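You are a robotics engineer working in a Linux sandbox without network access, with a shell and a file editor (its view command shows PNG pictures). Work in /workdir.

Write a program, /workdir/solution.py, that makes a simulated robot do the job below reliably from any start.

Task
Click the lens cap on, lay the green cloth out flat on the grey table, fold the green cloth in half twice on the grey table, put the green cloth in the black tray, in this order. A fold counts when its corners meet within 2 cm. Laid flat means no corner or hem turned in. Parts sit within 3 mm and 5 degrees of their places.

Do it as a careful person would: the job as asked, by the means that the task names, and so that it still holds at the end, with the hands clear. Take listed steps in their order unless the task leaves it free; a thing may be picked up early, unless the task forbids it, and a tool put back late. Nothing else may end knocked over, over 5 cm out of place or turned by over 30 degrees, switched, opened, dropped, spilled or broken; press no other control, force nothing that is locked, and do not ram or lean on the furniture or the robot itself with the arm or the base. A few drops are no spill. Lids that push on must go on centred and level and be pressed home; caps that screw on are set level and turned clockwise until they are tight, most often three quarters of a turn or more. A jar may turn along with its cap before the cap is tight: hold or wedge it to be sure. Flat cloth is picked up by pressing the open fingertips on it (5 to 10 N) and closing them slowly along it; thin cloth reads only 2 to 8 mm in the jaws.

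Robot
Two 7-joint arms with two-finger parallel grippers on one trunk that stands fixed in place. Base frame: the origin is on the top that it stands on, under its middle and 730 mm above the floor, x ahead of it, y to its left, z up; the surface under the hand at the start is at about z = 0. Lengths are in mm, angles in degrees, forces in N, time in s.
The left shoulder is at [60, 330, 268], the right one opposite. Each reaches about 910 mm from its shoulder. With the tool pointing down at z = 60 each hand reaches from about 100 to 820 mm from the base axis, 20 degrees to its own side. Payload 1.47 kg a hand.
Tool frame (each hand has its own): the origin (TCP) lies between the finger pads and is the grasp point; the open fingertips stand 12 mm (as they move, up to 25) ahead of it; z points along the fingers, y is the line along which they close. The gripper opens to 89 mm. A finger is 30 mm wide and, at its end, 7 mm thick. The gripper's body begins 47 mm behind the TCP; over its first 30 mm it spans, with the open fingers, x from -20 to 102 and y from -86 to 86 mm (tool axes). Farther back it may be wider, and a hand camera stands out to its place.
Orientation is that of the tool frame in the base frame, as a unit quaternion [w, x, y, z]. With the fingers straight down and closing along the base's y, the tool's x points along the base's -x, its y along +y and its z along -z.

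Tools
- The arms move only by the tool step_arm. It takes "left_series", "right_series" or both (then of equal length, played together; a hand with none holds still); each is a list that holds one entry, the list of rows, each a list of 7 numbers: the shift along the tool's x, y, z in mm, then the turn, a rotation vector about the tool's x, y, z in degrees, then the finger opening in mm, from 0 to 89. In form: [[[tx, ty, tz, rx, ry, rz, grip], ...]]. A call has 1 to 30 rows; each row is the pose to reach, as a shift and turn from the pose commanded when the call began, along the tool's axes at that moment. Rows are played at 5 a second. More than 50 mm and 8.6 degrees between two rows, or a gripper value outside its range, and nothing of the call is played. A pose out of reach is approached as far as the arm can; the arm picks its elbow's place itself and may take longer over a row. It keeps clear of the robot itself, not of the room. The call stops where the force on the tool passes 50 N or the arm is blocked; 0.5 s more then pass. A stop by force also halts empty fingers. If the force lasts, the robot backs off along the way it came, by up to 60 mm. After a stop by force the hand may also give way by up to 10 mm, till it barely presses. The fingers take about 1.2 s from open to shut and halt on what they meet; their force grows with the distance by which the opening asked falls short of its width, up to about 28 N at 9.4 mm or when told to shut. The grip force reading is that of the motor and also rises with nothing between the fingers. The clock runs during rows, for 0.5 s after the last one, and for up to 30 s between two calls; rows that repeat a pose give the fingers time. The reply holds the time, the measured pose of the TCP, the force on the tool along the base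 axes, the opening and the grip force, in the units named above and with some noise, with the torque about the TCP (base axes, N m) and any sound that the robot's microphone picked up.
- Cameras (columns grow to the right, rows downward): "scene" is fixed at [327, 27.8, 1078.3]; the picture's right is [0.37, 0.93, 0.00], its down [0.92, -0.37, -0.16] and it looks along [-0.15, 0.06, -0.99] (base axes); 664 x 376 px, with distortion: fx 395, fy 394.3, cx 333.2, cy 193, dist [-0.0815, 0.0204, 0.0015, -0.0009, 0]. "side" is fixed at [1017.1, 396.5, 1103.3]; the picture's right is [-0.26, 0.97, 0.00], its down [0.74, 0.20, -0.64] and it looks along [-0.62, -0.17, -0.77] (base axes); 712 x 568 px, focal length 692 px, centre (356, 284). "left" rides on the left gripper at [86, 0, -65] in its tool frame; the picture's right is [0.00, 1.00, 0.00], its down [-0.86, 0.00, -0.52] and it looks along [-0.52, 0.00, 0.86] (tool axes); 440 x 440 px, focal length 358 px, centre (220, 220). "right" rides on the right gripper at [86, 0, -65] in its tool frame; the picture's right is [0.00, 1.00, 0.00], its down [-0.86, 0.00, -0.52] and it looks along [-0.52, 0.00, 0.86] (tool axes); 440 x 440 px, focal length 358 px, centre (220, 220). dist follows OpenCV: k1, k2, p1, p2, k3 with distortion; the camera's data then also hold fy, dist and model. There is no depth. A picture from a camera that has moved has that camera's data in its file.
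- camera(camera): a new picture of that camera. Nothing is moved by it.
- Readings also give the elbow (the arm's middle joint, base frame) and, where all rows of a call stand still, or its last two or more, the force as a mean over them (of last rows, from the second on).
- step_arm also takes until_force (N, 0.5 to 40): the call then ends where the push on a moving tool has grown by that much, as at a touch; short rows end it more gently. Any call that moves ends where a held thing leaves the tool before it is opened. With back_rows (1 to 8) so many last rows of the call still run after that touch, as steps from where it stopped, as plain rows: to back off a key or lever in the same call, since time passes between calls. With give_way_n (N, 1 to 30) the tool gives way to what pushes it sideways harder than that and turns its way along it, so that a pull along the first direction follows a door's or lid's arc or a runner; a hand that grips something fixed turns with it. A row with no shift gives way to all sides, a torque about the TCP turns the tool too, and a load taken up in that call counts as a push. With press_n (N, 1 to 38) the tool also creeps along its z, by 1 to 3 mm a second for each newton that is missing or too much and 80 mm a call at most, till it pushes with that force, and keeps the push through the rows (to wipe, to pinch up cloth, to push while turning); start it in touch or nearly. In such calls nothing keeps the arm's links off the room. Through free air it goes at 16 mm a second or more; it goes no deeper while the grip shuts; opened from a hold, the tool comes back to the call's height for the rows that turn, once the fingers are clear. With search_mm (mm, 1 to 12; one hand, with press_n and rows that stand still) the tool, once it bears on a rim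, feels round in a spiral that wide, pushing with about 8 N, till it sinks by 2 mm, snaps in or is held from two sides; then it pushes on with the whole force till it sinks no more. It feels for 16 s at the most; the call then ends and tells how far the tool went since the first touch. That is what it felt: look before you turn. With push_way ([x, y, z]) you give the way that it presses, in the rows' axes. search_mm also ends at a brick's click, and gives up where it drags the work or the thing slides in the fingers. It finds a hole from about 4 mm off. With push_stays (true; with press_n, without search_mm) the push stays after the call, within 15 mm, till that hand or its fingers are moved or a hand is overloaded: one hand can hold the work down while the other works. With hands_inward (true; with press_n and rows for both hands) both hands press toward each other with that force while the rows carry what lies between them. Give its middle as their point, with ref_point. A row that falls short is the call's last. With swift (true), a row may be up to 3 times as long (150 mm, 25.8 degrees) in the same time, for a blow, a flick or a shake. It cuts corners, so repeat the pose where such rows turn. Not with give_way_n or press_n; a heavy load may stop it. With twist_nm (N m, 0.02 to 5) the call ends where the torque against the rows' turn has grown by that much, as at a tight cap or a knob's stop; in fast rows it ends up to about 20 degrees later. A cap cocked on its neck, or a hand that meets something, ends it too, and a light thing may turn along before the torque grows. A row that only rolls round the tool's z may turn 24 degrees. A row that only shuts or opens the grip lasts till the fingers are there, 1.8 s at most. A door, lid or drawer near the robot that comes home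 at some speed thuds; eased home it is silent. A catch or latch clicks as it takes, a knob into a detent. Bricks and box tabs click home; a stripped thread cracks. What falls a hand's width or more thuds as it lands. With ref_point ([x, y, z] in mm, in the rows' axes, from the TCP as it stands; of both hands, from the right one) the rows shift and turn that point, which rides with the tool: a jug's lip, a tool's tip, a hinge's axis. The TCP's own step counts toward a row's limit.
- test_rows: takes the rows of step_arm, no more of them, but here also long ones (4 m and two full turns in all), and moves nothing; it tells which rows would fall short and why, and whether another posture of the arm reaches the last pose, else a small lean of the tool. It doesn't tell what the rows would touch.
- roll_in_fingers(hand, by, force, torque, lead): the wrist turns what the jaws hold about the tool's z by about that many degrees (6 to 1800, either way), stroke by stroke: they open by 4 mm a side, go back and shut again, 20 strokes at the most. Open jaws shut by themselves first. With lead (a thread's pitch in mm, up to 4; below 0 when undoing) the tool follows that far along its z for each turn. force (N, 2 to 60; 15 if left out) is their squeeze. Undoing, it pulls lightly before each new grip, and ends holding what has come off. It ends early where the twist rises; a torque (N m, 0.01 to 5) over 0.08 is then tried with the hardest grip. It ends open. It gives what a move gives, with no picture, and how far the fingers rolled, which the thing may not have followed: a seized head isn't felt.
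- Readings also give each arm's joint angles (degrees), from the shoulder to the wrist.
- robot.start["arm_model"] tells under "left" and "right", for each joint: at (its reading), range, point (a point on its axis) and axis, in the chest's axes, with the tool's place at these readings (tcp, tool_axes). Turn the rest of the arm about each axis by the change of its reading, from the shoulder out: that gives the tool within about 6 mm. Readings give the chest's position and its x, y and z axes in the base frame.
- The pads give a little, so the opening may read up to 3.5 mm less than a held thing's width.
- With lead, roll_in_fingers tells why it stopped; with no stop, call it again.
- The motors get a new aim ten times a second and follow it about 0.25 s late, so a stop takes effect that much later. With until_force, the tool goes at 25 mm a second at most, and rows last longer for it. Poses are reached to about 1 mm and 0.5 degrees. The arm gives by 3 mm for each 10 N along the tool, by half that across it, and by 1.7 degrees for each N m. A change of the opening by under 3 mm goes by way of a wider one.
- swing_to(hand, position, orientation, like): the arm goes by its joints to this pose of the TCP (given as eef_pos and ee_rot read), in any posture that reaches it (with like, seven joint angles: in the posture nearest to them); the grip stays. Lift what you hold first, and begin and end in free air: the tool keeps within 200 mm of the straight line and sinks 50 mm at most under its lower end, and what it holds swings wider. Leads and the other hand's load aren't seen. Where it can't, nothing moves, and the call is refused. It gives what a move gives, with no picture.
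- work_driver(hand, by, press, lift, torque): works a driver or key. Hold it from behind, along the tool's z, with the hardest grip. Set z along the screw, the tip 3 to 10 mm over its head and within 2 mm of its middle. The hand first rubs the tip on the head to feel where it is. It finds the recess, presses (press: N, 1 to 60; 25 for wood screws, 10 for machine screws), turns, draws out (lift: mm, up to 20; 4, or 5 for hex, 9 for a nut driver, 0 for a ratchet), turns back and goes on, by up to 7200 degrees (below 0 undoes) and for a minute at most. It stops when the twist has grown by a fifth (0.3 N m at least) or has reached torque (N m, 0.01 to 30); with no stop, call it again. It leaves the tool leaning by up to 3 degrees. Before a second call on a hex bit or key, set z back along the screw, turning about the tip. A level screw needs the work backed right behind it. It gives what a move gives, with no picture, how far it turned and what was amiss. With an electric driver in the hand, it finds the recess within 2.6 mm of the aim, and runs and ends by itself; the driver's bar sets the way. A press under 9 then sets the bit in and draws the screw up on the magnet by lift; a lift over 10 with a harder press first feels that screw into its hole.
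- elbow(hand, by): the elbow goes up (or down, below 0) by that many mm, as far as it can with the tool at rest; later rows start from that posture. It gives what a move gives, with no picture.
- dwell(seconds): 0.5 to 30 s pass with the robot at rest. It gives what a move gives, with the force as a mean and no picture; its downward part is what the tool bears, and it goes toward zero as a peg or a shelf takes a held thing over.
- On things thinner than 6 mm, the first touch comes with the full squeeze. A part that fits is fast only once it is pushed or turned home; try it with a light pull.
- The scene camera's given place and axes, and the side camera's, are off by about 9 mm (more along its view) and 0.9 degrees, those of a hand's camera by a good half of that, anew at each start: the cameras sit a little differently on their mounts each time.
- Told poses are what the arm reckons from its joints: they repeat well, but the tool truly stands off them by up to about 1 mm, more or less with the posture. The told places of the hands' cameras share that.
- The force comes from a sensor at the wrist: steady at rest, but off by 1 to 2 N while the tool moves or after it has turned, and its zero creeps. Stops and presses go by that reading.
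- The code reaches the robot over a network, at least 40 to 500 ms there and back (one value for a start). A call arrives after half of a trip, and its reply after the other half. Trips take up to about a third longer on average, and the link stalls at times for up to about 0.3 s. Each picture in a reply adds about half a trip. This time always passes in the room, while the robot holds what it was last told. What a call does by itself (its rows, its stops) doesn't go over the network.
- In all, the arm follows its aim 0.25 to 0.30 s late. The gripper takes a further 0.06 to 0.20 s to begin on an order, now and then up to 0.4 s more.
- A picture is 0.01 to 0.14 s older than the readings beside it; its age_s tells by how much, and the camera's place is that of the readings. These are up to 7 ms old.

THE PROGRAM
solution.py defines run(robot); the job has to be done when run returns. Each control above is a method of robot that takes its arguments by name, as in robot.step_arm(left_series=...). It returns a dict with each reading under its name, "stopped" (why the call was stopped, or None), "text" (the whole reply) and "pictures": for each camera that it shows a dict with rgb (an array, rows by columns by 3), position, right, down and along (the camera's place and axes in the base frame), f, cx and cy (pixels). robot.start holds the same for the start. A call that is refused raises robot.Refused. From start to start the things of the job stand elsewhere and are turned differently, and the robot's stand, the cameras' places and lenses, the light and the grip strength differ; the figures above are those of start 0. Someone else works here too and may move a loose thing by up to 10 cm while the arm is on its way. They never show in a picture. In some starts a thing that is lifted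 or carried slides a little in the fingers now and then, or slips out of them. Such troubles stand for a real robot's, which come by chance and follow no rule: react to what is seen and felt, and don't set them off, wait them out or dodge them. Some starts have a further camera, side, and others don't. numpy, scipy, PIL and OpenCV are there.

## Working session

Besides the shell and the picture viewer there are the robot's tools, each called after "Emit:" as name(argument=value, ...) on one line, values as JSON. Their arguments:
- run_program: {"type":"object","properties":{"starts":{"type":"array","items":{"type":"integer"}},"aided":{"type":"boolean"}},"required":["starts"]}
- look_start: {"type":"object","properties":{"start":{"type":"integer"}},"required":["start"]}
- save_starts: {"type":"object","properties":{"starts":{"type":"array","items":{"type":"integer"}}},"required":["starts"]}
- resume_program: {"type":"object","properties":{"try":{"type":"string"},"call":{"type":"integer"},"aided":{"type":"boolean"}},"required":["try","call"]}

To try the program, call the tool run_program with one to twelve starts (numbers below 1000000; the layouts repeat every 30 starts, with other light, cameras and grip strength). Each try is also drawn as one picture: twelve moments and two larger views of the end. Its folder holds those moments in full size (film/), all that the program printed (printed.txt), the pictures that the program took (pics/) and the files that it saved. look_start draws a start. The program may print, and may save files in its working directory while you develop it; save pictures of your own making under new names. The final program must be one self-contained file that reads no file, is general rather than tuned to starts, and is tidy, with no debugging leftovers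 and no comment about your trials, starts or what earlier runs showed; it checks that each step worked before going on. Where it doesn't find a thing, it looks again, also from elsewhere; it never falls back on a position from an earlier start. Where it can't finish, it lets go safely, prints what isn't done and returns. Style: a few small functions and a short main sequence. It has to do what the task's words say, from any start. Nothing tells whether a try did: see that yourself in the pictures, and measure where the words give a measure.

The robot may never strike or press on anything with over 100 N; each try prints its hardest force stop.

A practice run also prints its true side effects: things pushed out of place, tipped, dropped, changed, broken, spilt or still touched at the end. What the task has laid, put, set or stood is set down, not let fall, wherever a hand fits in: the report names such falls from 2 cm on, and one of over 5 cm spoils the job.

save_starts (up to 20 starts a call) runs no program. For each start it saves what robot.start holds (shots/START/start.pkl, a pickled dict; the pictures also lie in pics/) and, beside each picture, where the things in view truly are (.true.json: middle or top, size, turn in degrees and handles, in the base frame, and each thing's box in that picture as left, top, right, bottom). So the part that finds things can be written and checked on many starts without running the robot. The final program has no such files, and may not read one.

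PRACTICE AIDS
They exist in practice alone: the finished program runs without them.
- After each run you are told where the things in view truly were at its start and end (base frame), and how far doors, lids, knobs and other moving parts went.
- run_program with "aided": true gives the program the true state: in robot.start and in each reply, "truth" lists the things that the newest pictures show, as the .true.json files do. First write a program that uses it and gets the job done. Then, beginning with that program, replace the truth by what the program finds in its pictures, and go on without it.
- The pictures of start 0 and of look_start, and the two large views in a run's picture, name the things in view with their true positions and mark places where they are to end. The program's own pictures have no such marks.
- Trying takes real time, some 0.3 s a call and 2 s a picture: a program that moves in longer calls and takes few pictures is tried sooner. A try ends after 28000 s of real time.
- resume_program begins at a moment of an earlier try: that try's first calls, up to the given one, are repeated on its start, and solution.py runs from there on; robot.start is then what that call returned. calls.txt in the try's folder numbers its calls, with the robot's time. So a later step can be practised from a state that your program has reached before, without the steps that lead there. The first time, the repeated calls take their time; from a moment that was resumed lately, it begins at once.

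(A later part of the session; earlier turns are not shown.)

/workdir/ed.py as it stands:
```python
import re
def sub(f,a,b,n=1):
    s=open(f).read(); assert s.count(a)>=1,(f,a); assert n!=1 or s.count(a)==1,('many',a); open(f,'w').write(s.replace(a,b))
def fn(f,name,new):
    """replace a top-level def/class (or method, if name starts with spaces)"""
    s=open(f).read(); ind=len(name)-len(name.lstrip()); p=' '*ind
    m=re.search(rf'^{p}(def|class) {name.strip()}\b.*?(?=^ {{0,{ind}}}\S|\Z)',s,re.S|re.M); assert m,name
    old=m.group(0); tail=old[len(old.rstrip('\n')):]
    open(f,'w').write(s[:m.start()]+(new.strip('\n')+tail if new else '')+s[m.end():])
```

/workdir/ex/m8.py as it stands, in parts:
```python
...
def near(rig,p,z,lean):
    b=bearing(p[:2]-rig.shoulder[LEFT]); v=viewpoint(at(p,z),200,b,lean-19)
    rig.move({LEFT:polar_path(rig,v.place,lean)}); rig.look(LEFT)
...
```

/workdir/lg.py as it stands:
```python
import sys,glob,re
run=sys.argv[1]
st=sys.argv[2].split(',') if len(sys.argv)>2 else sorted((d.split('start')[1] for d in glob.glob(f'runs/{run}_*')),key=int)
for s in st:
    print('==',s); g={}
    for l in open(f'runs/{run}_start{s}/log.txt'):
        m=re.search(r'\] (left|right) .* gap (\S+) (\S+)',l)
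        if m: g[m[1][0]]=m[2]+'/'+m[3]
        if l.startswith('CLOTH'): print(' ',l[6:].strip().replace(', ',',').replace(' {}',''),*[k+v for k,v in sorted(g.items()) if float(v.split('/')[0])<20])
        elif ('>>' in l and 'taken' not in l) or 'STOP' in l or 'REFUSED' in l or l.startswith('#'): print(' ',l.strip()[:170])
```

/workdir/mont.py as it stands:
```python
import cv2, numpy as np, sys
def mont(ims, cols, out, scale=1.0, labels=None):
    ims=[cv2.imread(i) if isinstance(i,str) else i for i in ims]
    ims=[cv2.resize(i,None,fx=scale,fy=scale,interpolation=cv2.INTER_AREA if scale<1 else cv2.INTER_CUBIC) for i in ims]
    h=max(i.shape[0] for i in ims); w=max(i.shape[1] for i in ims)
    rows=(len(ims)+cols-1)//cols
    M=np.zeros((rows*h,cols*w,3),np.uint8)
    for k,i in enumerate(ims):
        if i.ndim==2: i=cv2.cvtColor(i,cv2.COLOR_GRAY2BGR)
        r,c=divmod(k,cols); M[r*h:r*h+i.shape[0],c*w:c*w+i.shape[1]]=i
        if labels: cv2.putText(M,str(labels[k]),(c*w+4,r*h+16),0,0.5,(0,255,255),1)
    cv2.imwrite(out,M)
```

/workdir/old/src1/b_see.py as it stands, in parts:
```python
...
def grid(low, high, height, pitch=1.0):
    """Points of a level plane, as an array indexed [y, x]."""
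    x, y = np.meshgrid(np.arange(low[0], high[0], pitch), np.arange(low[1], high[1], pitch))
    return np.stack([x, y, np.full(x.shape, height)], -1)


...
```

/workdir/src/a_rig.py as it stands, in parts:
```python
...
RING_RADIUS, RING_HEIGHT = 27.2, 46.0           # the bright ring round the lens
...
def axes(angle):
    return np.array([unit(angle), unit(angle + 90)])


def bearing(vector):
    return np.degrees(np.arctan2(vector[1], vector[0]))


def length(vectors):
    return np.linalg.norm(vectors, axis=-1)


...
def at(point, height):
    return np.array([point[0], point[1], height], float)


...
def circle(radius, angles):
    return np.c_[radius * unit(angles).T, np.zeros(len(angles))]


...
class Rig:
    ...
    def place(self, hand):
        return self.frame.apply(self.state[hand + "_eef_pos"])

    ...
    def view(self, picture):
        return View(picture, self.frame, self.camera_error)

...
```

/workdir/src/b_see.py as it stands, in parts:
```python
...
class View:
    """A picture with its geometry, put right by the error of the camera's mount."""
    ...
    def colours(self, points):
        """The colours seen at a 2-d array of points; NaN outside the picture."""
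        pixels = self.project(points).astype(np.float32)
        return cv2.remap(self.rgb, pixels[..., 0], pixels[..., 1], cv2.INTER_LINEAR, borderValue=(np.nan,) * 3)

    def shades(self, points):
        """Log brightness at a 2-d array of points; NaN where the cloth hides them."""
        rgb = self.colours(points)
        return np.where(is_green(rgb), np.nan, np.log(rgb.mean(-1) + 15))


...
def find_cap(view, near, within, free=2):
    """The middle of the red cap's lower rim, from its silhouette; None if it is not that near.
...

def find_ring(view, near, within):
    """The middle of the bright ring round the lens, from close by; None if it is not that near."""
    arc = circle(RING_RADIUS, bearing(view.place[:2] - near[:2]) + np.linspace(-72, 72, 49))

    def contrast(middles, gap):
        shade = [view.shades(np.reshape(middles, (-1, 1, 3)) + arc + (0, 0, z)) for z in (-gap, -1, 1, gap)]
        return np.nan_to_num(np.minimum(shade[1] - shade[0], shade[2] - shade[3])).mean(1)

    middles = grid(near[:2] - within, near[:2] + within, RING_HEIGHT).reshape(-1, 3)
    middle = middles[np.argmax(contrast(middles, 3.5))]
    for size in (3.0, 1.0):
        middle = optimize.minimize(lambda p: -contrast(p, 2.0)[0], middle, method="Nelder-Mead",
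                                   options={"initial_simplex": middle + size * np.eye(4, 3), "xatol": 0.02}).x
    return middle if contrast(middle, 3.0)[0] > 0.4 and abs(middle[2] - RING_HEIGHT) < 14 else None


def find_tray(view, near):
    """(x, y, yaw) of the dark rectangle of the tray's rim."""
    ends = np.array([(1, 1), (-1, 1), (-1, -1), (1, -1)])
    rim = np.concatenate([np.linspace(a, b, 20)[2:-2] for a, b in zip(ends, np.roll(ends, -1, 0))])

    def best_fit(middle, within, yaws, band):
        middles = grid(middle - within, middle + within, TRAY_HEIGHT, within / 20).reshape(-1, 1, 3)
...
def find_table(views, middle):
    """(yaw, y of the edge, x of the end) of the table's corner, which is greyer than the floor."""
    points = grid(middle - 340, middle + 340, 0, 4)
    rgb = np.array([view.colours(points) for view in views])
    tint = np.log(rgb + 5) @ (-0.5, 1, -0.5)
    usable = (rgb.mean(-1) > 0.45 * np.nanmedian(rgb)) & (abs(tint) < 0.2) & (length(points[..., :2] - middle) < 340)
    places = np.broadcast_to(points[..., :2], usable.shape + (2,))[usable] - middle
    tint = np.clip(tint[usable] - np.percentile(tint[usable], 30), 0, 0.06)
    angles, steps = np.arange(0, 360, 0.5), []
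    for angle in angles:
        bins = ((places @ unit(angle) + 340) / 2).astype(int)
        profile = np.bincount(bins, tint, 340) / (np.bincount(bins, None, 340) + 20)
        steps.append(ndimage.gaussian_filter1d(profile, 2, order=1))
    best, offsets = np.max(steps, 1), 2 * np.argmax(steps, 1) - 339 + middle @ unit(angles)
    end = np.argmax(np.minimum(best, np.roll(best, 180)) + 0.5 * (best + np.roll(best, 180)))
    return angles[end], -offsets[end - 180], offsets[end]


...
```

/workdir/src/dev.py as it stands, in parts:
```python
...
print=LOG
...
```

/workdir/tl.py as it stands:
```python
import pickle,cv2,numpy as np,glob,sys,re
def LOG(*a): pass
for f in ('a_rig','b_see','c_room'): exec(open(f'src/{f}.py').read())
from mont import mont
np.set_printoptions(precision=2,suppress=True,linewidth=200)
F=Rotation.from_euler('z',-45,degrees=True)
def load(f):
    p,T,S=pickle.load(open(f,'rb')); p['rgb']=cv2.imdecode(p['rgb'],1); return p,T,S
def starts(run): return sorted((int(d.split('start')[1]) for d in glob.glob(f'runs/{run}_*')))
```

```bash
cd /workdir; cat > lf.sh <<'E'
sed -E 's/\[[0-9]+s t=/[t=/; s/ T \[[^]]*\]//; s/, /,/g' runs/$1_start$2/log.txt | cut -c1-${3:-170}
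E
bash lf.sh 014 15 | sed -n 1,75p; python3 lg.py 014 7,3,22 | cut -c1-150
```

```text
1 [t=3.5] right [41.7,-508.8,299.7] F [-0.1,1.8,0.4] gap 88.9 0.0 q [-1,-29,0,133,0,77,0] E [-259,-205,549] {'hand': 'right'}
2 [t=6.3] left [514.1,23.3,514.1] F [0.1,0.4,0.0] gap 88.9 0.2 q [-10,-33,0,101,0,101,0] E [180,258,542] {'hand': 'left'}
3 cam left
4 [t=8.4] left [300.9,-99.7,513.5] F [0.1,0.2,-0.6] gap 88.9 0.0 q [40,-34,0,102,0,101,0] E [265,308,541] {'hand': 'left'}
5 cam left
6 [t=11.0] left [547.9,-113.4,510.6] F [-0.1,-0.1,-0.1] gap 88.9 0.0 q [52,-6,-55,75,15,109,-90] E [318,187,563] 
7 cam left
8 [t=13.7] left [485.6,-98.2,510.2] F [-0.6,0.3,-0.2] gap 88.9 0.0 q [34,-31,-17,102,-6,89,-10] E [269,301,545] 
9 cam left
10 [t=16.6] left [443.9,-153.7,511.0] F [-0.1,0.8,0.4] gap 88.9 0.2 q [17,-16,10,89,-15,100,68] E [253,213,564] 
11 cam left
# mount [-2.3500e+00  3.5000e-01 -1.8100e+00 -1.2000e-01 -8.0000e-02  8.0000e-02
  4.6597e+02  2.4353e+02  2.3960e+02  4.4623e+02] [-0.3 -0.1  0.2  0.1 -0.3 -0.1  0.1 -0.4  0.3 -0.1 -0.2  0.3  0.2  0.2
 -0.2  0. ]
# table 45.5 -333 662
# tray [ 372.3 -117.     6. ] 0.57
12 [t=20.5] left [514.8,23.9,513.7] F [-0.4,0.3,-0.4] gap 88.9 0.1 q [-10,-34,0,102,0,101,0] E [179,259,541] {'hand': 'left'}
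13 cam left
# lens [216.  90.   0.] 0.23 0.06
14 [t=22.7] left [300.7,-99.0,513.8] F [-0.1,0.1,-0.2] gap 88.9 0.1 q [40,-34,0,102,0,101,0] E [265,309,541] {'hand': 'left'}
15 cam left
# lens [176.  98.   0.] 0.45 0.19
16 [t=26.2] left [138.5,64.9,161.0] F [-0.4,0.4,0.0] gap 88.9 0.1 q [62,-25,29,150,8,86,-10] E [277,278,553] 
17 cam left
18 [t=29.6] left [514.1,22.6,513.8] F [-0.4,0.4,-0.2] gap 88.9 0.0 q [-9,-34,0,101,0,101,0] E [180,260,541] {'hand': 'left'}
19 cam left
20 [t=33.7] left [534.9,135.6,131.5] F [-0.2,0.1,0.2] gap 88.9 0.1 q [-18,-3,-15,138,0,79,1] E [311,188,564] 
21 cam left
22  >> every row is in reach
23 [t=36.0] left [483.7,147.1,98.7] F [-0.2,0.2,0.0] gap 73.9 0.0 q [-19,-16,-14,155,-4,67,3] E [253,216,564] 
24 cam left
25 [t=37.5] left [483.9,147.0,27.7] F [-0.5,0.1,0.1] gap 73.9 0.0 q [-18,-2,-15,158,-1,51,1] E [317,185,563] 
26 [t=39.0] left [484.0,146.9,28.0] F [-0.2,0.8,0.5] gap 54.8 27.9 q [-18,-2,-15,158,-1,50,1] E [316,186,563] 
27 [t=40.4] left [483.4,147.0,98.5] F [-0.1,0.4,0.2] gap 54.8 5.3 q [-19,-16,-14,155,-4,66,4] E [252,217,564] 
28 [t=44.9] left [173.4,101.8,97.3] F [-0.4,0.4,-0.3] gap 54.8 27.9 q [61,-40,36,168,20,75,-19] E [291,351,518] 
29 cam left
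# centre [176.14916152 102.13558034  68.4287342 ] [174.58252751 101.98926422  46.20499791]
30 [t=46.3] left [171.5,100.9,92.1] F [-0.4,0.4,-0.1] gap 54.8 27.4 q [61,-39,37,168,20,73,-18] E [287,345,522] 
31 cam left
# centre [173.29755296 100.66356572  63.88221423] [174.48125603 101.94184894  46.10083255]
32 [t=47.6] left [173.2,102.7,92.0] F [-0.4,0.5,0.0] gap 54.8 27.6 q [61,-40,37,169,20,73,-18] E [288,348,521] 
33 cam left
# centre [175.84205773 102.71441208  63.10593292] [174.5579857  101.83961833  46.18195785]
34 [t=49.0] left [171.1,102.1,91.8] F [-0.1,0.4,-0.4] gap 54.8 27.9 q [61,-39,37,168,20,73,-18] E [288,346,522] 
35 cam left
# centre [173.10829234 101.72136394  63.7118014 ] [174.52824133 101.89518156  46.37999605]
36 [t=50.4] left [172.7,101.4,91.7] F [-0.1,0.5,-0.2] gap 54.8 28.0 q [61,-39,37,169,20,73,-18] E [288,346,522] 
37 cam left
# centre [175.13114084 101.51896546  62.94260538] [174.34738367 101.7892426   46.34098156]
38 [t=51.8] left [172.5,102.6,91.5] F [0.1,0.6,-0.2] gap 54.8 28.6 q [61,-39,37,169,20,73,-18] E [288,346,521] 
# Trying again: the cap won't line up with the lens
39 [t=52.9] left [172.1,102.4,170.8] F [-0.3,0.4,-0.3] gap 54.8 27.8 q [61,-50,30,160,15,92,-20] E [304,386,491] 
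40 [t=54.2] left [166.5,57.8,212.7] F [-0.2,0.8,-0.5] gap 54.8 27.9 q [52,-48,26,153,13,93,-18] E [276,377,500] {'hand': 'left'}
40  >> the left upper arm leant on something,up to 21 N | stopped (left hand): the arm was blocked; the commanded pose is now the measured one
41 cam left
# lens [173. 100.   0.] 0.76 0.76
42 [t=56.4] left [135.1,69.2,160.5] F [-0.2,0.5,-0.2] gap 54.8 28.0 q [53,-28,39,150,12,87,-15] E [257,298,545] 
42  >> the left upper arm leant on something,up to 14 N
43 cam left
44 [t=58.5] left [170.9,100.3,97.7] F [-0.2,0.4,-0.3] gap 54.8 27.9 q [56,-31,41,163,16,76,-16] E [264,310,540] 
45 cam left
# centre [177.66538528 103.68970501  65.41987814] [174.31667202 101.71843415  46.46736285]
46 [t=59.9] left [167.9,98.4,95.9] F [0.0,0.4,0.1] gap 54.8 27.4 q [55,-29,41,163,16,75,-16] E [261,305,543] 
47 cam left
# centre [174.2308189  101.29662201  64.30909186] [174.24164934 101.48627524  46.38623799]
48 [t=61.7] left [167.7,98.4,88.9] F [-0.4,0.6,-0.1] gap 54.8 27.4 q [55,-28,42,163,16,73,-15] E [259,298,545] {'press_n': 6}
49 [t=63.2] left [167.0,97.4,82.2] F [2.9,-0.4,14.7] gap 54.3 28.1 q [54,-26,43,163,15,71,-14] E [256,290,548] {'press_n': 20}
50 [t=64.7] left [165.7,96.6,77.2] F [1.8,1.9,25.8] gap 54.3 28.3 q [54,-24,43,163,15,70,-14] E [253,281,551] {'press_n': 34}
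51 [t=81.6] left [162.1,95.7,77.5] F [0.7,-2.0,7.0] gap 54.3 28.3 q [55,-24,44,163,14,70,-14] E [254,278,552] {'press_n': 34,'search_mm': 3}
51  >> the left tool went since the first touch: [-2.2,-2.7,0.3]
52 [t=82.9] left [163.3,97.9,87.8] F [-0.4,0.2,-0.2] gap 54.3 27.9 q [56,-27,42,163,16,73,-14] E [260,293,547] 
53 cam left
# centre [166.74258284  98.3221792   64.28234317] [171.888396   101.80548222  46.28795651]
54 [t=84.4] left [168.3,100.1,86.9] F [-1.3,-0.6,0.9] gap 54.3 27.5 q [56,-28,42,164,16,73,-15] E [261,300,545] 
55 cam left
== 7
  # mount [ 8.3000e-01  2.6000e+00  3.0400e+00  4.5000e-01 -2.8000e-01 -5.8000e-01
  # table 45.5 -333 660
  # tray [ 391.3 -158.    -3. ] 0.52
  # lens [341.  93.   0.] 0.46 0.08
  20  >> every row is in reach
  # centre [342.96086604  97.15132838  62.32096288] [343.95229062  88.53375276  45.9252062 ]
  # centre [343.84046115  87.7148103   64.01845449] [340.4203114   93.96291037  40.39306494]
  # centre [340.70978131  93.95612994  57.08557303] [344.00353642  88.38302532  45.62075651]
  # centre [344.14506962  87.99508484  62.52604025] [344.26925836  88.03636576  46.0385913 ]
  37  >> the left tool went since the first touch: [0.9, -2.4, 0.0]
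  # centre [340.76256501  87.97719805  52.79767208] [337.87169509  93.67264427  40.66528919]
  # centre [338.11422419  93.03741903  57.47996302] [341.96238378  87.13076191  45.93081268]
  # centre [342.24084377  87.34277888  63.45747618] [337.97068905  93.92326022  40.62464999]
  # centre [337.71021177  94.03254896  57.05015499] [341.45717438  87.90614022  45.39403748]
  # centre [341.91746656  88.10514191  62.53821006] [342.22250504  87.82639326  45.55551129]
  51  >> the left tool went since the first touch: [0.0, -2.7, 0.0]
  # centre [338.36728502  87.09682175  50.72427266] [335.16205696  92.86999942  40.55876606]
  # centre [335.73292847  92.0116017   58.03529852] [339.29116398  84.99391821  46.17458042]
  # centre [338.50829517  85.48159583  63.43065623] [339.8643011   85.94262344  45.99159841]
  # centre [340.15293549  86.32515838  63.30471922] [339.44010128  86.09034134  45.79838924]
  # centre [339.89573892  85.01836629  62.2127375 ] [340.29675011  85.89360634  45.8619369 ]
  # Trying again: the cap won't line up with the lens
  # lens [407. 316.   0.] 0.17 0.15
  # lens [327.  58.   0.] 0.16 0.12
  # lens [571. -79.   0.] 0.13 0.13
  # lens [217.  12.   0.] 0.1 0.08
  # lens [392.  15.   0.] 0.17 0.13
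  # lens [338.  90.   0.] 0.43 0.09
  # centre None [335.3435629   93.21690416  40.43028294]
  # Trying again: the cap and the lens are not both in sight
  # lens [362.  72.   0.] 0.15 0.14
  # lens [329.  58.   0.] 0.19 0.13
  # lens [297. 357.   0.] 0.13 0.13
  # lens [219.   8.   0.] 0.12 0.09
  # lens [394.  17.   0.] 0.16 0.12
  # lens [336.  90.   0.] 0.49 0.1
  # centre None [335.17561614  93.11550561  40.36657464]
  # Trying again: the cap and the lens are not both in sight
  # lens [366.  76.   0.] 0.17 0.14
  # lens [332.  56.   0.] 0.16 0.14
  # lens [295. 357.   0.] 0.13 0.12
  # lens [216.   9.   0.] 0.1 0.08
  # lens [391.  13.   0.] 0.15 0.13
  # lens [335.  90.   0.] 0.46 0.1
  # centre None [335.35686726  92.95838281  40.40315762]
  # Trying again: the cap and the lens are not both in sight
  # lens [355.  78.   0.] 0.16 0.15
  # lens [331.  59.   0.] 0.18 0.13
  # lens [297. 361.   0.] 0.14 0.13
  # lens [212.  11.   0.] 0.09 0.08
  # lens [407.  50.   0.] 0.17 0.16
  # lens [337.  89.   0.] 0.46 0.1
  # centre None [338.54074757  87.10683991  45.91170278]
  # Gave up, as the cap and the lens are not both in sight. Not done: click the cap on; spread the cloth, fold it and put it in the tray; slide the tr
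  131  >> stopped in row 1 (left hand): felt
== 3
  # mount [-4.2300e+00 -4.1500e+00 -4.4000e-01  9.0000e-02  2.5000e-01  1.2000e-01
  # table 45.5 -333 658
  # tray [ 448.1 -174.3   -1. ] 0.58
  # lens [233. -60.   0.] 0.2 0.04
  # lens [192. -75.   0.] 0.69 0.08
  22  >> every row is in reach
  # Trying again: the cap is not in the fingers
  # lens [232. -59.   0.] 0.18 0.08
  # lens [190. -74.   0.] 0.57 0.09
  39  >> every row is in reach
  # centre [190.31008824 -70.73425739  66.52201546] [189.97545749 -74.01603174  44.70992173]
  # centre [189.89952445 -74.34476014  61.43421361] [189.94154395 -73.96900397  44.28796632]
  50  >> heard: snap
  # capped [189.50414673 -76.73071872  52.        ] [190.12032536 -74.9662046   44.56429605] {'name': 'lens cap', 'centre': [186.0, 83.0, 60.0], 'size
  # tray [ 448.1 -174.3   -1. ] 0.57
  # tray [ 125.1 -241.3    0. ] 0.51
  # tray [ 125.1 -241.3    0. ] 0.49
  # tray [ 444.1 -172.3    0. ] 0.59
== 22
  # mount [-2.7500e+00  2.2400e+00  9.2600e+00  6.0000e-02  1.1000e-01 -2.4000e-01
  # table 45.5 -333 659
  # tray [ 478.3 -167.1    0. ] 0.53
  # lens [282. -28.   0.] 0.54 0.06
  20  >> every row is in reach
  25  >> stopped in row 3 (left hand): the held thing left the tool; the commanded pose is now the measured one
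  # Trying again: the cap is not in the fingers
  # lens [282. -29.   0.] 0.56 0.08
  35  >> every row is in reach
  # centre [276.62424518 -26.26692548  66.14980371] [277.48797861 -27.87410069  41.96627305]
  # centre [277.76232293 -28.53844084  58.68244077] [277.43897069 -27.89436896  41.8908858 ]
  # centre [277.69273476 -27.62968985  58.88269316] [277.19127534 -28.20622534  42.22056047]
  # centre [277.80842122 -28.64918307  59.68110597] [277.42483797 -27.99651899  41.96153672]
  # centre [276.69205883 -27.15658893  58.69605438] [277.17638661 -27.70301406  42.07855841]
  # Trying again: the cap won't line up with the lens
  # lens [356. 292.   0.] 0.11 0.09
  # lens [279. -31.   0.] 0.56 0.09
  # centre [276.58697962 -25.93259001  64.61976667] [277.56922395 -27.79172695  42.24510815]
  # centre [277.51622401 -28.65968533  58.69819677] [277.38931699 -27.75918419  42.06971654]
  # centre [277.61754204 -27.24015135  60.05733544] [277.3770414  -27.66407273  42.29390062]
  66  >> heard: snap
  # capped [277.40793997 -30.62854714  52.        ] [277.40330508 -26.17375908  42.11506879] {'name': 'lens cap', 'centre': [214.0, 179.0, 60.0], 'siz
  # tray [ 478.3 -167.1    0. ] 0.53
  # tray [ 126.1 -240.9    0. ] 0.48
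  # tray [ 126.1 -240.9    0. ] 0.53
  # tray [ 476.3 -165.1    0. ] 0.54
```

```bash
cd /workdir; bash lf.sh 014 15 150| sed -n 76,112p | grep -v cam; for s in 3 22; do bash lf.sh 014 $s 150| sed -n 27,36p| grep -v cam; done; grep -h "capped" runs/014_*/log.txt | grep -o "'tilt': [0-9]*" | tr '\n' ' '; cat > t3.py <<'E'
from tl import *
ims=[]
for s,n in ((7,27),(7,29),(7,33),(7,39),(15,29),(15,47),(15,53),(15,41),(3,24),(22,22),(0,22),(14,24)):
    fs=glob.glob(f'runs/014_start{s}/p{n:03d}_left.pkl')
    if not fs: print('no',s,n); continue
    p,T,S=load(fs[0]); ims.append(p['rgb'][...,::-1].copy())
    print(s,n,*[(F.apply(T[k]['centre']).round(1).tolist(),T[k]['tilt']) for k in('lens cap','camera lens')])
mont(ims,4,'v/a.png',1)
E
python3 t3.py
```

```text
# centre [171.71917568 100.89682462  63.63790428] [172.00188523 101.86085812  46.65891243]
56 [t=85.8] left [168.3,101.1,87.0] F [0.0,0.1,0.7] gap 54.3 27.8 q [56,-28,42,164,16,73,-15] E [261,300,545] 
# centre [171.28250142 101.83346142  63.55924791] [171.89876897 102.02557297  46.36172676]
58 [t=87.2] left [168.6,101.3,87.3] F [-1.0,0.0,0.7] gap 54.3 27.8 q [56,-28,41,164,16,73,-15] E [262,301,544] 
# centre [171.90855803 102.20566977  63.79685368] [172.0778003  102.16106881  46.37489008]
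60 [t=89.0] left [168.6,101.0,87.1] F [-1.5,0.6,3.4] gap 54.3 27.4 q [56,-29,41,164,16,73,-15] E [263,301,544] {'press_n': 6}
61 [t=90.5] left [169.3,101.7,80.2] F [1.5,1.5,8.5] gap 54.3 27.7 q [56,-27,42,164,16,71,-15] E [259,292,547] {'press_n': 20}
62 [t=92.0] left [167.4,100.4,72.8] F [2.1,1.5,23.6] gap 53.9 28.1 q [55,-24,43,164,15,69,-14] E [255,281,551] {'press_n': 34}
63 [t=108.9] left [164.0,100.1,72.3] F [-0.6,-2.1,4.4] gap 53.9 27.9 q [56,-23,43,164,15,69,-14] E [255,276,552] {'press_n': 34,'search_mm': 3}
63  >> the left tool went since the first touch: [-2.3,-2.4,-0.3]
64 [t=110.2] left [164.3,101.8,82.1] F [-0.1,0.4,-3.7] gap 53.9 27.6 q [56,-26,42,163,16,72,-14] E [260,289,549] 
# centre None [167.41725666 102.95280873  56.3986171 ]
# Trying again: the cap and the lens are not both in sight
66 [t=111.6] left [164.3,101.4,170.5] F [-0.2,-0.2,-3.2] gap 53.9 28.2 q [59,-39,34,156,13,92,-18] E [284,346,522] 
67 [t=114.6] left [514.1,22.3,513.0] F [-0.2,0.6,-3.3] gap 53.9 27.9 q [-10,-34,0,102,0,101,0] E [180,260,541] {'hand': 'left'}
# lens [373. 285.   0.] 0.17 0.14
69 [t=117.5] left [301.5,-99.3,514.2] F [-0.6,0.1,-3.1] gap 53.9 27.9 q [40,-34,0,101,0,101,0] E [264,308,541] {'hand': 'left'}
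# lens [317.  88.   0.] 0.16 0.15
71 [t=121.0] left [582.2,136.8,513.8] F [-0.1,0.3,-0.1] gap 53.9 28.4 q [-35,-30,0,99,0,100,0] E [175,209,548] {'hand': 'left'}
71  >> heard: thud,thud
# lens [328. 350.   0.] 0.1 0.09
73 [t=123.5] left [461.6,-210.0,513.2] F [-0.2,0.1,-0.4] gap 53.9 27.5 q [20,-7,0,80,0,96,0] E [282,177,565] {'hand': 'left'}
# lens [133.  76.   0.] 0.17 0.14
75 [t=125.7] left [119.4,-78.7,513.9] F [0.2,0.2,-0.4] gap 53.9 28.1 q [73,-30,1,99,1,100,-1] E [322,283,547] {'hand': 'left'}
# lens [410. 119.   0.] 0.19 0.17
77 [t=128.2] left [420.3,-14.6,514.1] F [-0.5,0.2,-0.3] gap 53.9 27.5 q [10,-40,0,105,0,104,0] E [189,312,526] {'hand': 'left'}
# lens [103. 108.   0.] 0.16 0.11
# Trying again: the lens is nowhere to be seen
20 [t=31.1] left [627.7,126.4,133.1] F [0.5,-0.8,0.7] gap 88.7 0.0 q [-20,13,-15,117,3,83,-2] E [387,155,542] 
22  >> every row is in reach
23 [t=33.1] left [579.1,133.2,98.2] F [0.6,-0.7,0.4] gap 74.0 0.1 q [-19,1,-15,137,0,66,0] E [334,178,560] 
25 [t=34.4] left [580.5,132.3,34.1] F [-3.5,-3.7,16.5] gap 76.3 6.3 q [-20,11,-15,139,4,55,-4] E [377,158,546] 
26 [t=35.9] left [579.8,133.9,30.0] F [-0.1,-2.2,5.6] gap 42.3 1.3 q [-19,11,-15,139,3,54,-2] E [378,156,545] 
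27 [t=37.2] left [578.7,135.1,97.1] F [0.1,-0.4,0.7] gap 39.6 0.1 q [-19,1,-16,138,0,66,0] E [334,178,560] 
# Trying again: the cap is not in the fingers
28 [t=38.4] left [578.7,135.8,170.2] F [0.3,-0.4,0.5] gap 39.6 0.0 q [-19,-6,-15,132,-2,79,2] E [298,196,565] 
21 [t=30.3] left [392.7,25.9,98.7] F [0.4,0.6,0.1] gap 74.0 0.1 q [-5,-21,6,160,12,65,13] E [229,223,560] 
23 [t=31.6] left [393.6,27.6,33.4] F [1.3,6.3,20.3] gap 77.2 6.7 q [-5,-8,7,162,12,49,13] E [281,178,565] 
24 [t=32.8] left [395.5,22.6,38.3] F [-3.6,-2.1,32.2] gap 56.4 25.6 q [-4,-8,7,162,12,50,12] E [278,180,566] 
25 [t=34.0] left [392.0,28.1,62.2] F [0.5,-1.2,1.3] gap 40.0 0.6 q [-5,-15,6,162,12,56,12] E [253,203,565] 
25  >> stopped in row 3 (left hand): the held thing left the tool; the commanded pose is now the measured one
# Trying again: the cap is not in the fingers
26 [t=35.2] left [390.3,30.1,169.4] F [-0.4,0.0,-0.1] gap 40.0 0.0 q [-5,-32,5,154,10,81,15] E [189,257,545] 
27 [t=37.2] left [514.6,24.0,514.4] F [-0.6,0.0,-0.4] gap 40.0 0.1 q [-9,-34,0,102,0,101,0] E [180,260,541] {'hand': 'left'}
'tilt': 0 'tilt': 0 'tilt': 0 'tilt': 0 'tilt': 0 'tilt': 0 'tilt': 0 'tilt': 0 'tilt': 0 'tilt': 0 'tilt': 0 'tilt': 0 'tilt': 0 'tilt': 0 'tilt': 0 'tilt': 0 'tilt': 0 'tilt': 0 'tilt': 0 'tilt': 0 7 27 ([340.1, 96.9, 77.0], 0) ([336.6, 94.8, 30.0], 0)
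7 29 ([340.8, 87.7, 79.0], 0) ([336.6, 94.8, 30.0], 0)
7 33 ([341.5, 88.4, 77.0], 0) ([336.6, 94.8, 30.0], 0)
7 39 ([340.1, 85.6, 73.0], 19) ([334.5, 95.5, 30.0], 0)
15 29 ([173.2, 102.5, 77.0], 0) ([171.8, 102.5, 30.0], 0)
15 47 ([169.7, 100.4, 76.0], 7) ([171.8, 102.5, 30.0], 0)
15 53 ([165.5, 100.4, 74.0], 13) ([169.0, 102.5, 30.0], 0)
15 41 ([165.5, 56.6, 193.0], 5) ([171.8, 102.5, 30.0], 0)
3 24 ([577.7, 133.6, 8.0], 0) ([190.2, -72.8, 30.0], 0)
22 22 ([391.0, 26.2, 8.0], 0) ([277.9, -26.2, 30.0], 0)
0 22 ([407.3, 48.1, 8.0], 0) ([314.7, 60.1, 30.0], 0)
no 14 24
```

View /workdir/v/a.png

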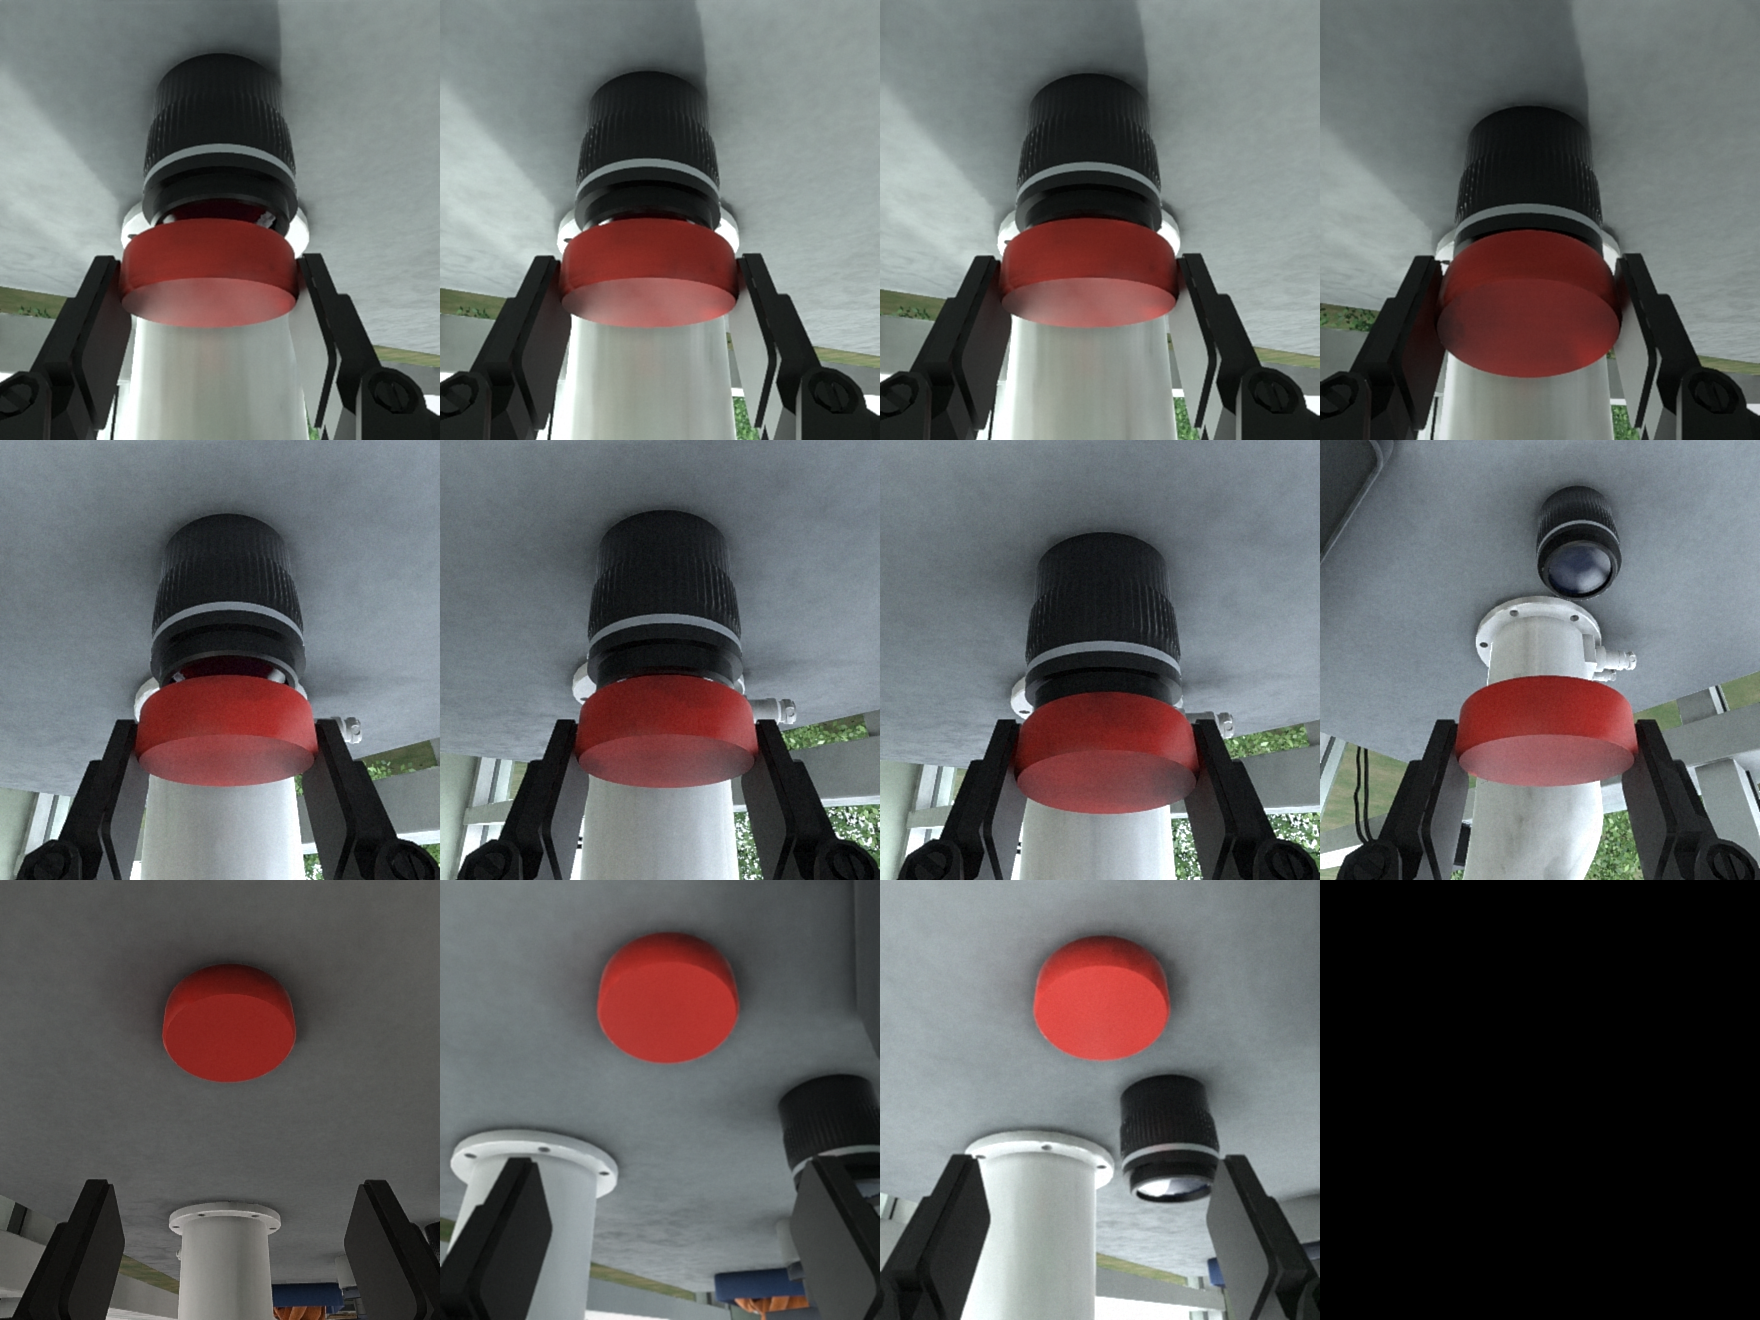

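```bash
cd /workdir; cat > /tmp/e.py <<'E'
import sys; sys.path.insert(0,'/workdir')
from ed import *
fn('src/b_see.py','find_ring','''
def find_ring(view, near, within):
    """The middle of the bright ring round the lens, from close by; None if it is not that near."""
    arc = circle(RING_RADIUS, bearing(view.place[:2] - near[:2]) + np.linspace(-62, 62, 49))

    def contrast(middles):
        below, on, above = (view.shades(middles[:, None] + arc + (0, 0, z)) for z in (-3.5, 0, 3.5))
        return np.nan_to_num(on - np.maximum(below, above)).mean(1)

    def off_ring(middle, rays):
        return length(view.place + rays * (middle[2] - view.place[2]) / rays[:, 2:] - middle) - RING_RADIUS

    middles = grid(near[:2] - within, near[:2] + within, RING_HEIGHT).reshape(-1, 3)
    middle = middles[np.argmax(contrast(middles))]
    across = np.outer(np.linspace(-4, 4, 41), (0, 0, 1))
    for _ in range(6):
        shade = np.nan_to_num(view.colours(middle + arc[:, None] + across).mean(-1))
        weight = np.maximum(shade - (shade.max(1) + shade.min(1))[:, None] / 2, 1e-6)
        crest = middle + arc + weight @ across / weight.sum(1)[:, None]
        middle = optimize.least_squares(off_ring, middle, args=(crest - view.place,), loss="cauchy", f_scale=0.3).x
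    return middle if contrast(middle[None])[0] > 0.4 and abs(middle[2] - RING_HEIGHT) < 16 else None
''')
sub('src/b_see.py','return angles[end], -offsets[end - 180], offsets[end]','return angles[end], 4 - offsets[end - 180], offsets[end] - 4')
E
python3 /tmp/e.py; cat > t6.py <<'E'
from tl import *
for run in ('013','014'):
  for s in starts(run):
    out=[]
    for f in sorted(glob.glob(f'runs/{run}_start{s}/p*_left.pkl')):
        p,T,S=load(f); v=View(p,F,np.zeros(6))
        if v.place[2]>200: continue
        lens=F.apply(T['camera lens']['centre']); cap=F.apply(T['lens cap']['centre'])-(0,0,8)
        if length(lens[:2]-cap[:2])>12: continue
        r=find_ring(v,lens,20); c=find_cap(v,cap,30,3)
        if r is None or c is None: out.append((r is None,c is None)); continue
        e=(r-c)-(at(lens,46)-cap); A=axes(bearing(v.place-lens))
        out.append(np.r_[A@e[:2],e[2]].round(1).tolist()+([T['lens cap']['tilt']] if T['lens cap']['tilt'] else [])+(['far'] if v.place[2]>150 else []))
    print(run,s,*out[:7])
E
python3 t6.py; for s in 3 22; do bash lf.sh 014 $s 100 | grep "gap 54" | head -1; done; for d in runs/014_*; do echo $d $(grep " left " $d/log.txt | sed -E 's/.* E \[[-0-9]+, ([-0-9]+),.*/\1/' | sort -n | tail -1); done
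```

```text
013 0 [0.8, 0.6, 1.1] [0.8, 0.2, 0.8, 1] [0.1, 0.2, 0.1, 5] [1.7, -0.1, 1.3, 3] [0.3, -0.4, 0.6, 3]
013 2 [0.4, -0.2, 0.9] [0.1, 0.3, 0.8, 3] [-0.8, 0.4, 1.4, 8] [-0.2, -0.5, 0.3] [0.4, 0.3, 0.3]
013 3 [0.4, -0.2, -0.6, 4] [0.5, -0.3, -0.4, 4] [0.5, -0.2, -0.2, 4] [-0.3, 0.2, -0.2, 4] [0.4, 0.2, -1.1, 4]
013 4 [0.5, -0.2, 0.5] [0.8, -0.1, 0.3] [1.6, -0.9, 0.5] [1.7, -0.4, 1.0] [1.6, -0.4, 0.9]
013 6 [0.4, 0.5, 0.3, 1] [0.2, 0.3, 0.7, 1] [0.2, 0.0, 0.6, 1] [-4.9, 0.2, 0.5, 16] [-1.4, 0.4, 3.2, 16]
013 11 [-0.7, -0.6, -0.2, 1] [-0.8, -0.6, -0.0, 1] [-1.1, -0.8, 1.2, 10] [-1.0, -0.2, 1.7, 10] [-1.6, -0.7, 1.4, 10]
013 13 [0.0, -0.1, 1.1, 1] [0.3, -0.2, 1.1, 1] [-0.4, -0.2, 2.5, 8] [0.5, 0.6, 2.8, 9] [0.7, 1.2, 3.0, 9] [-1.2, 0.6, -0.9, 'far']
013 14 [-0.7, -0.1, 0.0] [-1.5, 0.2, 1.2, 4] [-1.7, -0.1, 0.9, 8] [-1.5, -0.5, -0.6] [-0.1, -1.2, 1.9, 1]
013 15 [-0.5, 0.0, -0.8, 1] [-1.0, 0.1, 0.4, 3] [-1.5, -0.1, 1.7, 8] [-1.9, 0.1, -1.1] [-1.0, 1.1, 0.6]
013 18 [1.1, 0.1, 0.4] [0.7, 0.9, 1.0, 2] [-0.5, 0.7, 2.5, 9] [2.8, 0.5, 1.7] [2.1, 0.6, 1.3]
013 25
013 28 [-0.5, -0.5, -0.1] [-0.6, -0.6, 0.2] [-0.9, -0.2, -0.3] [1.8, -0.0, 1.3] [1.9, -0.1, 1.3]
014 0 [0.3, 0.5, 0.8] [0.6, 0.1, 0.6] [-0.7, -0.1, -0.4, 'far']
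014 2 [0.7, 0.3, 0.6, 1] [0.5, -0.4, 0.3, 1] [-0.3, -0.0, -0.3, 'far']
014 3 [0.2, -0.2, 0.8] [0.2, 0.8, 0.9] [-1.0, 0.1, -0.4, 'far']
014 6 [0.3, 0.6, 0.6, 2] [0.1, 0.2, 0.3, 2] [-0.4, 0.0, -0.1, 'far']
014 7 [2.3, 0.4, 1.5] [1.7, 0.3, 1.7] [2.6, 0.3, 1.7] [1.9, 1.0, 1.4] [4.9, 0.0, 6.8, 19] [4.9, -0.4, 7.0, 19] [4.5, 0.2, 6.4, 19]
014 11 [-0.3, -0.7, 0.1, 1] [-2.0, -0.1, -1.5, 'far']
014 14 [-0.8, -0.1, -0.1] [-1.4, -0.2, -0.1] [-1.4, -0.4, -0.7, 'far']
014 15 [-0.2, -0.0, 0.4] [-0.1, -0.1, -0.0] [0.1, -0.2, 0.7] [-0.6, -0.1, 0.3] [-0.3, 0.3, 0.8] [3.2, -0.7, 4.6, 8] [2.2, 0.0, 3.7, 7]
014 16 [0.1, 0.6, 0.5] [1.4, 0.7, 0.5] [-1.2, 0.0, -0.6, 'far']
014 22 [0.2, 0.9, -0.2] [0.0, 0.4, 0.2] [-0.2, 0.2, 0.2] [-0.1, 0.3, 0.1] [-0.3, -0.2, 0.2] [-0.6, 0.3, 1.4, 8] [-0.4, 0.6, 1.2, 8]
014 24 [0.8, 0.1, 0.1, 1] [0.7, 0.2, 0.0, 1] [-0.9, -0.1, -0.5, 'far']
014 25 [1.4, -0.2, 1.2] [1.6, -0.0, 1.2] [0.5, -0.0, 0.7, 'far']
43 [t=56.9] left [597.7,122.1,28.0] F [0.1,-0.6,0.7] gap 54.7 27.6 q [-19,15,-14,135,4,56,-3] E [392
39 [t=50.0] left [389.1,38.3,28.3] F [-0.4,0.5,0.1] gap 54.3 28.1 q [-5,-9,5,165,13,48,10] E [278,18
runs/014_start0 323
runs/014_start11 313
runs/014_start14 312
runs/014_start15 421
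runs/014_start16 340
runs/014_start2 350
runs/014_start22 334
runs/014_start24 323
runs/014_start25 325
runs/014_start3 325
runs/014_start6 353
runs/014_start7 316
```

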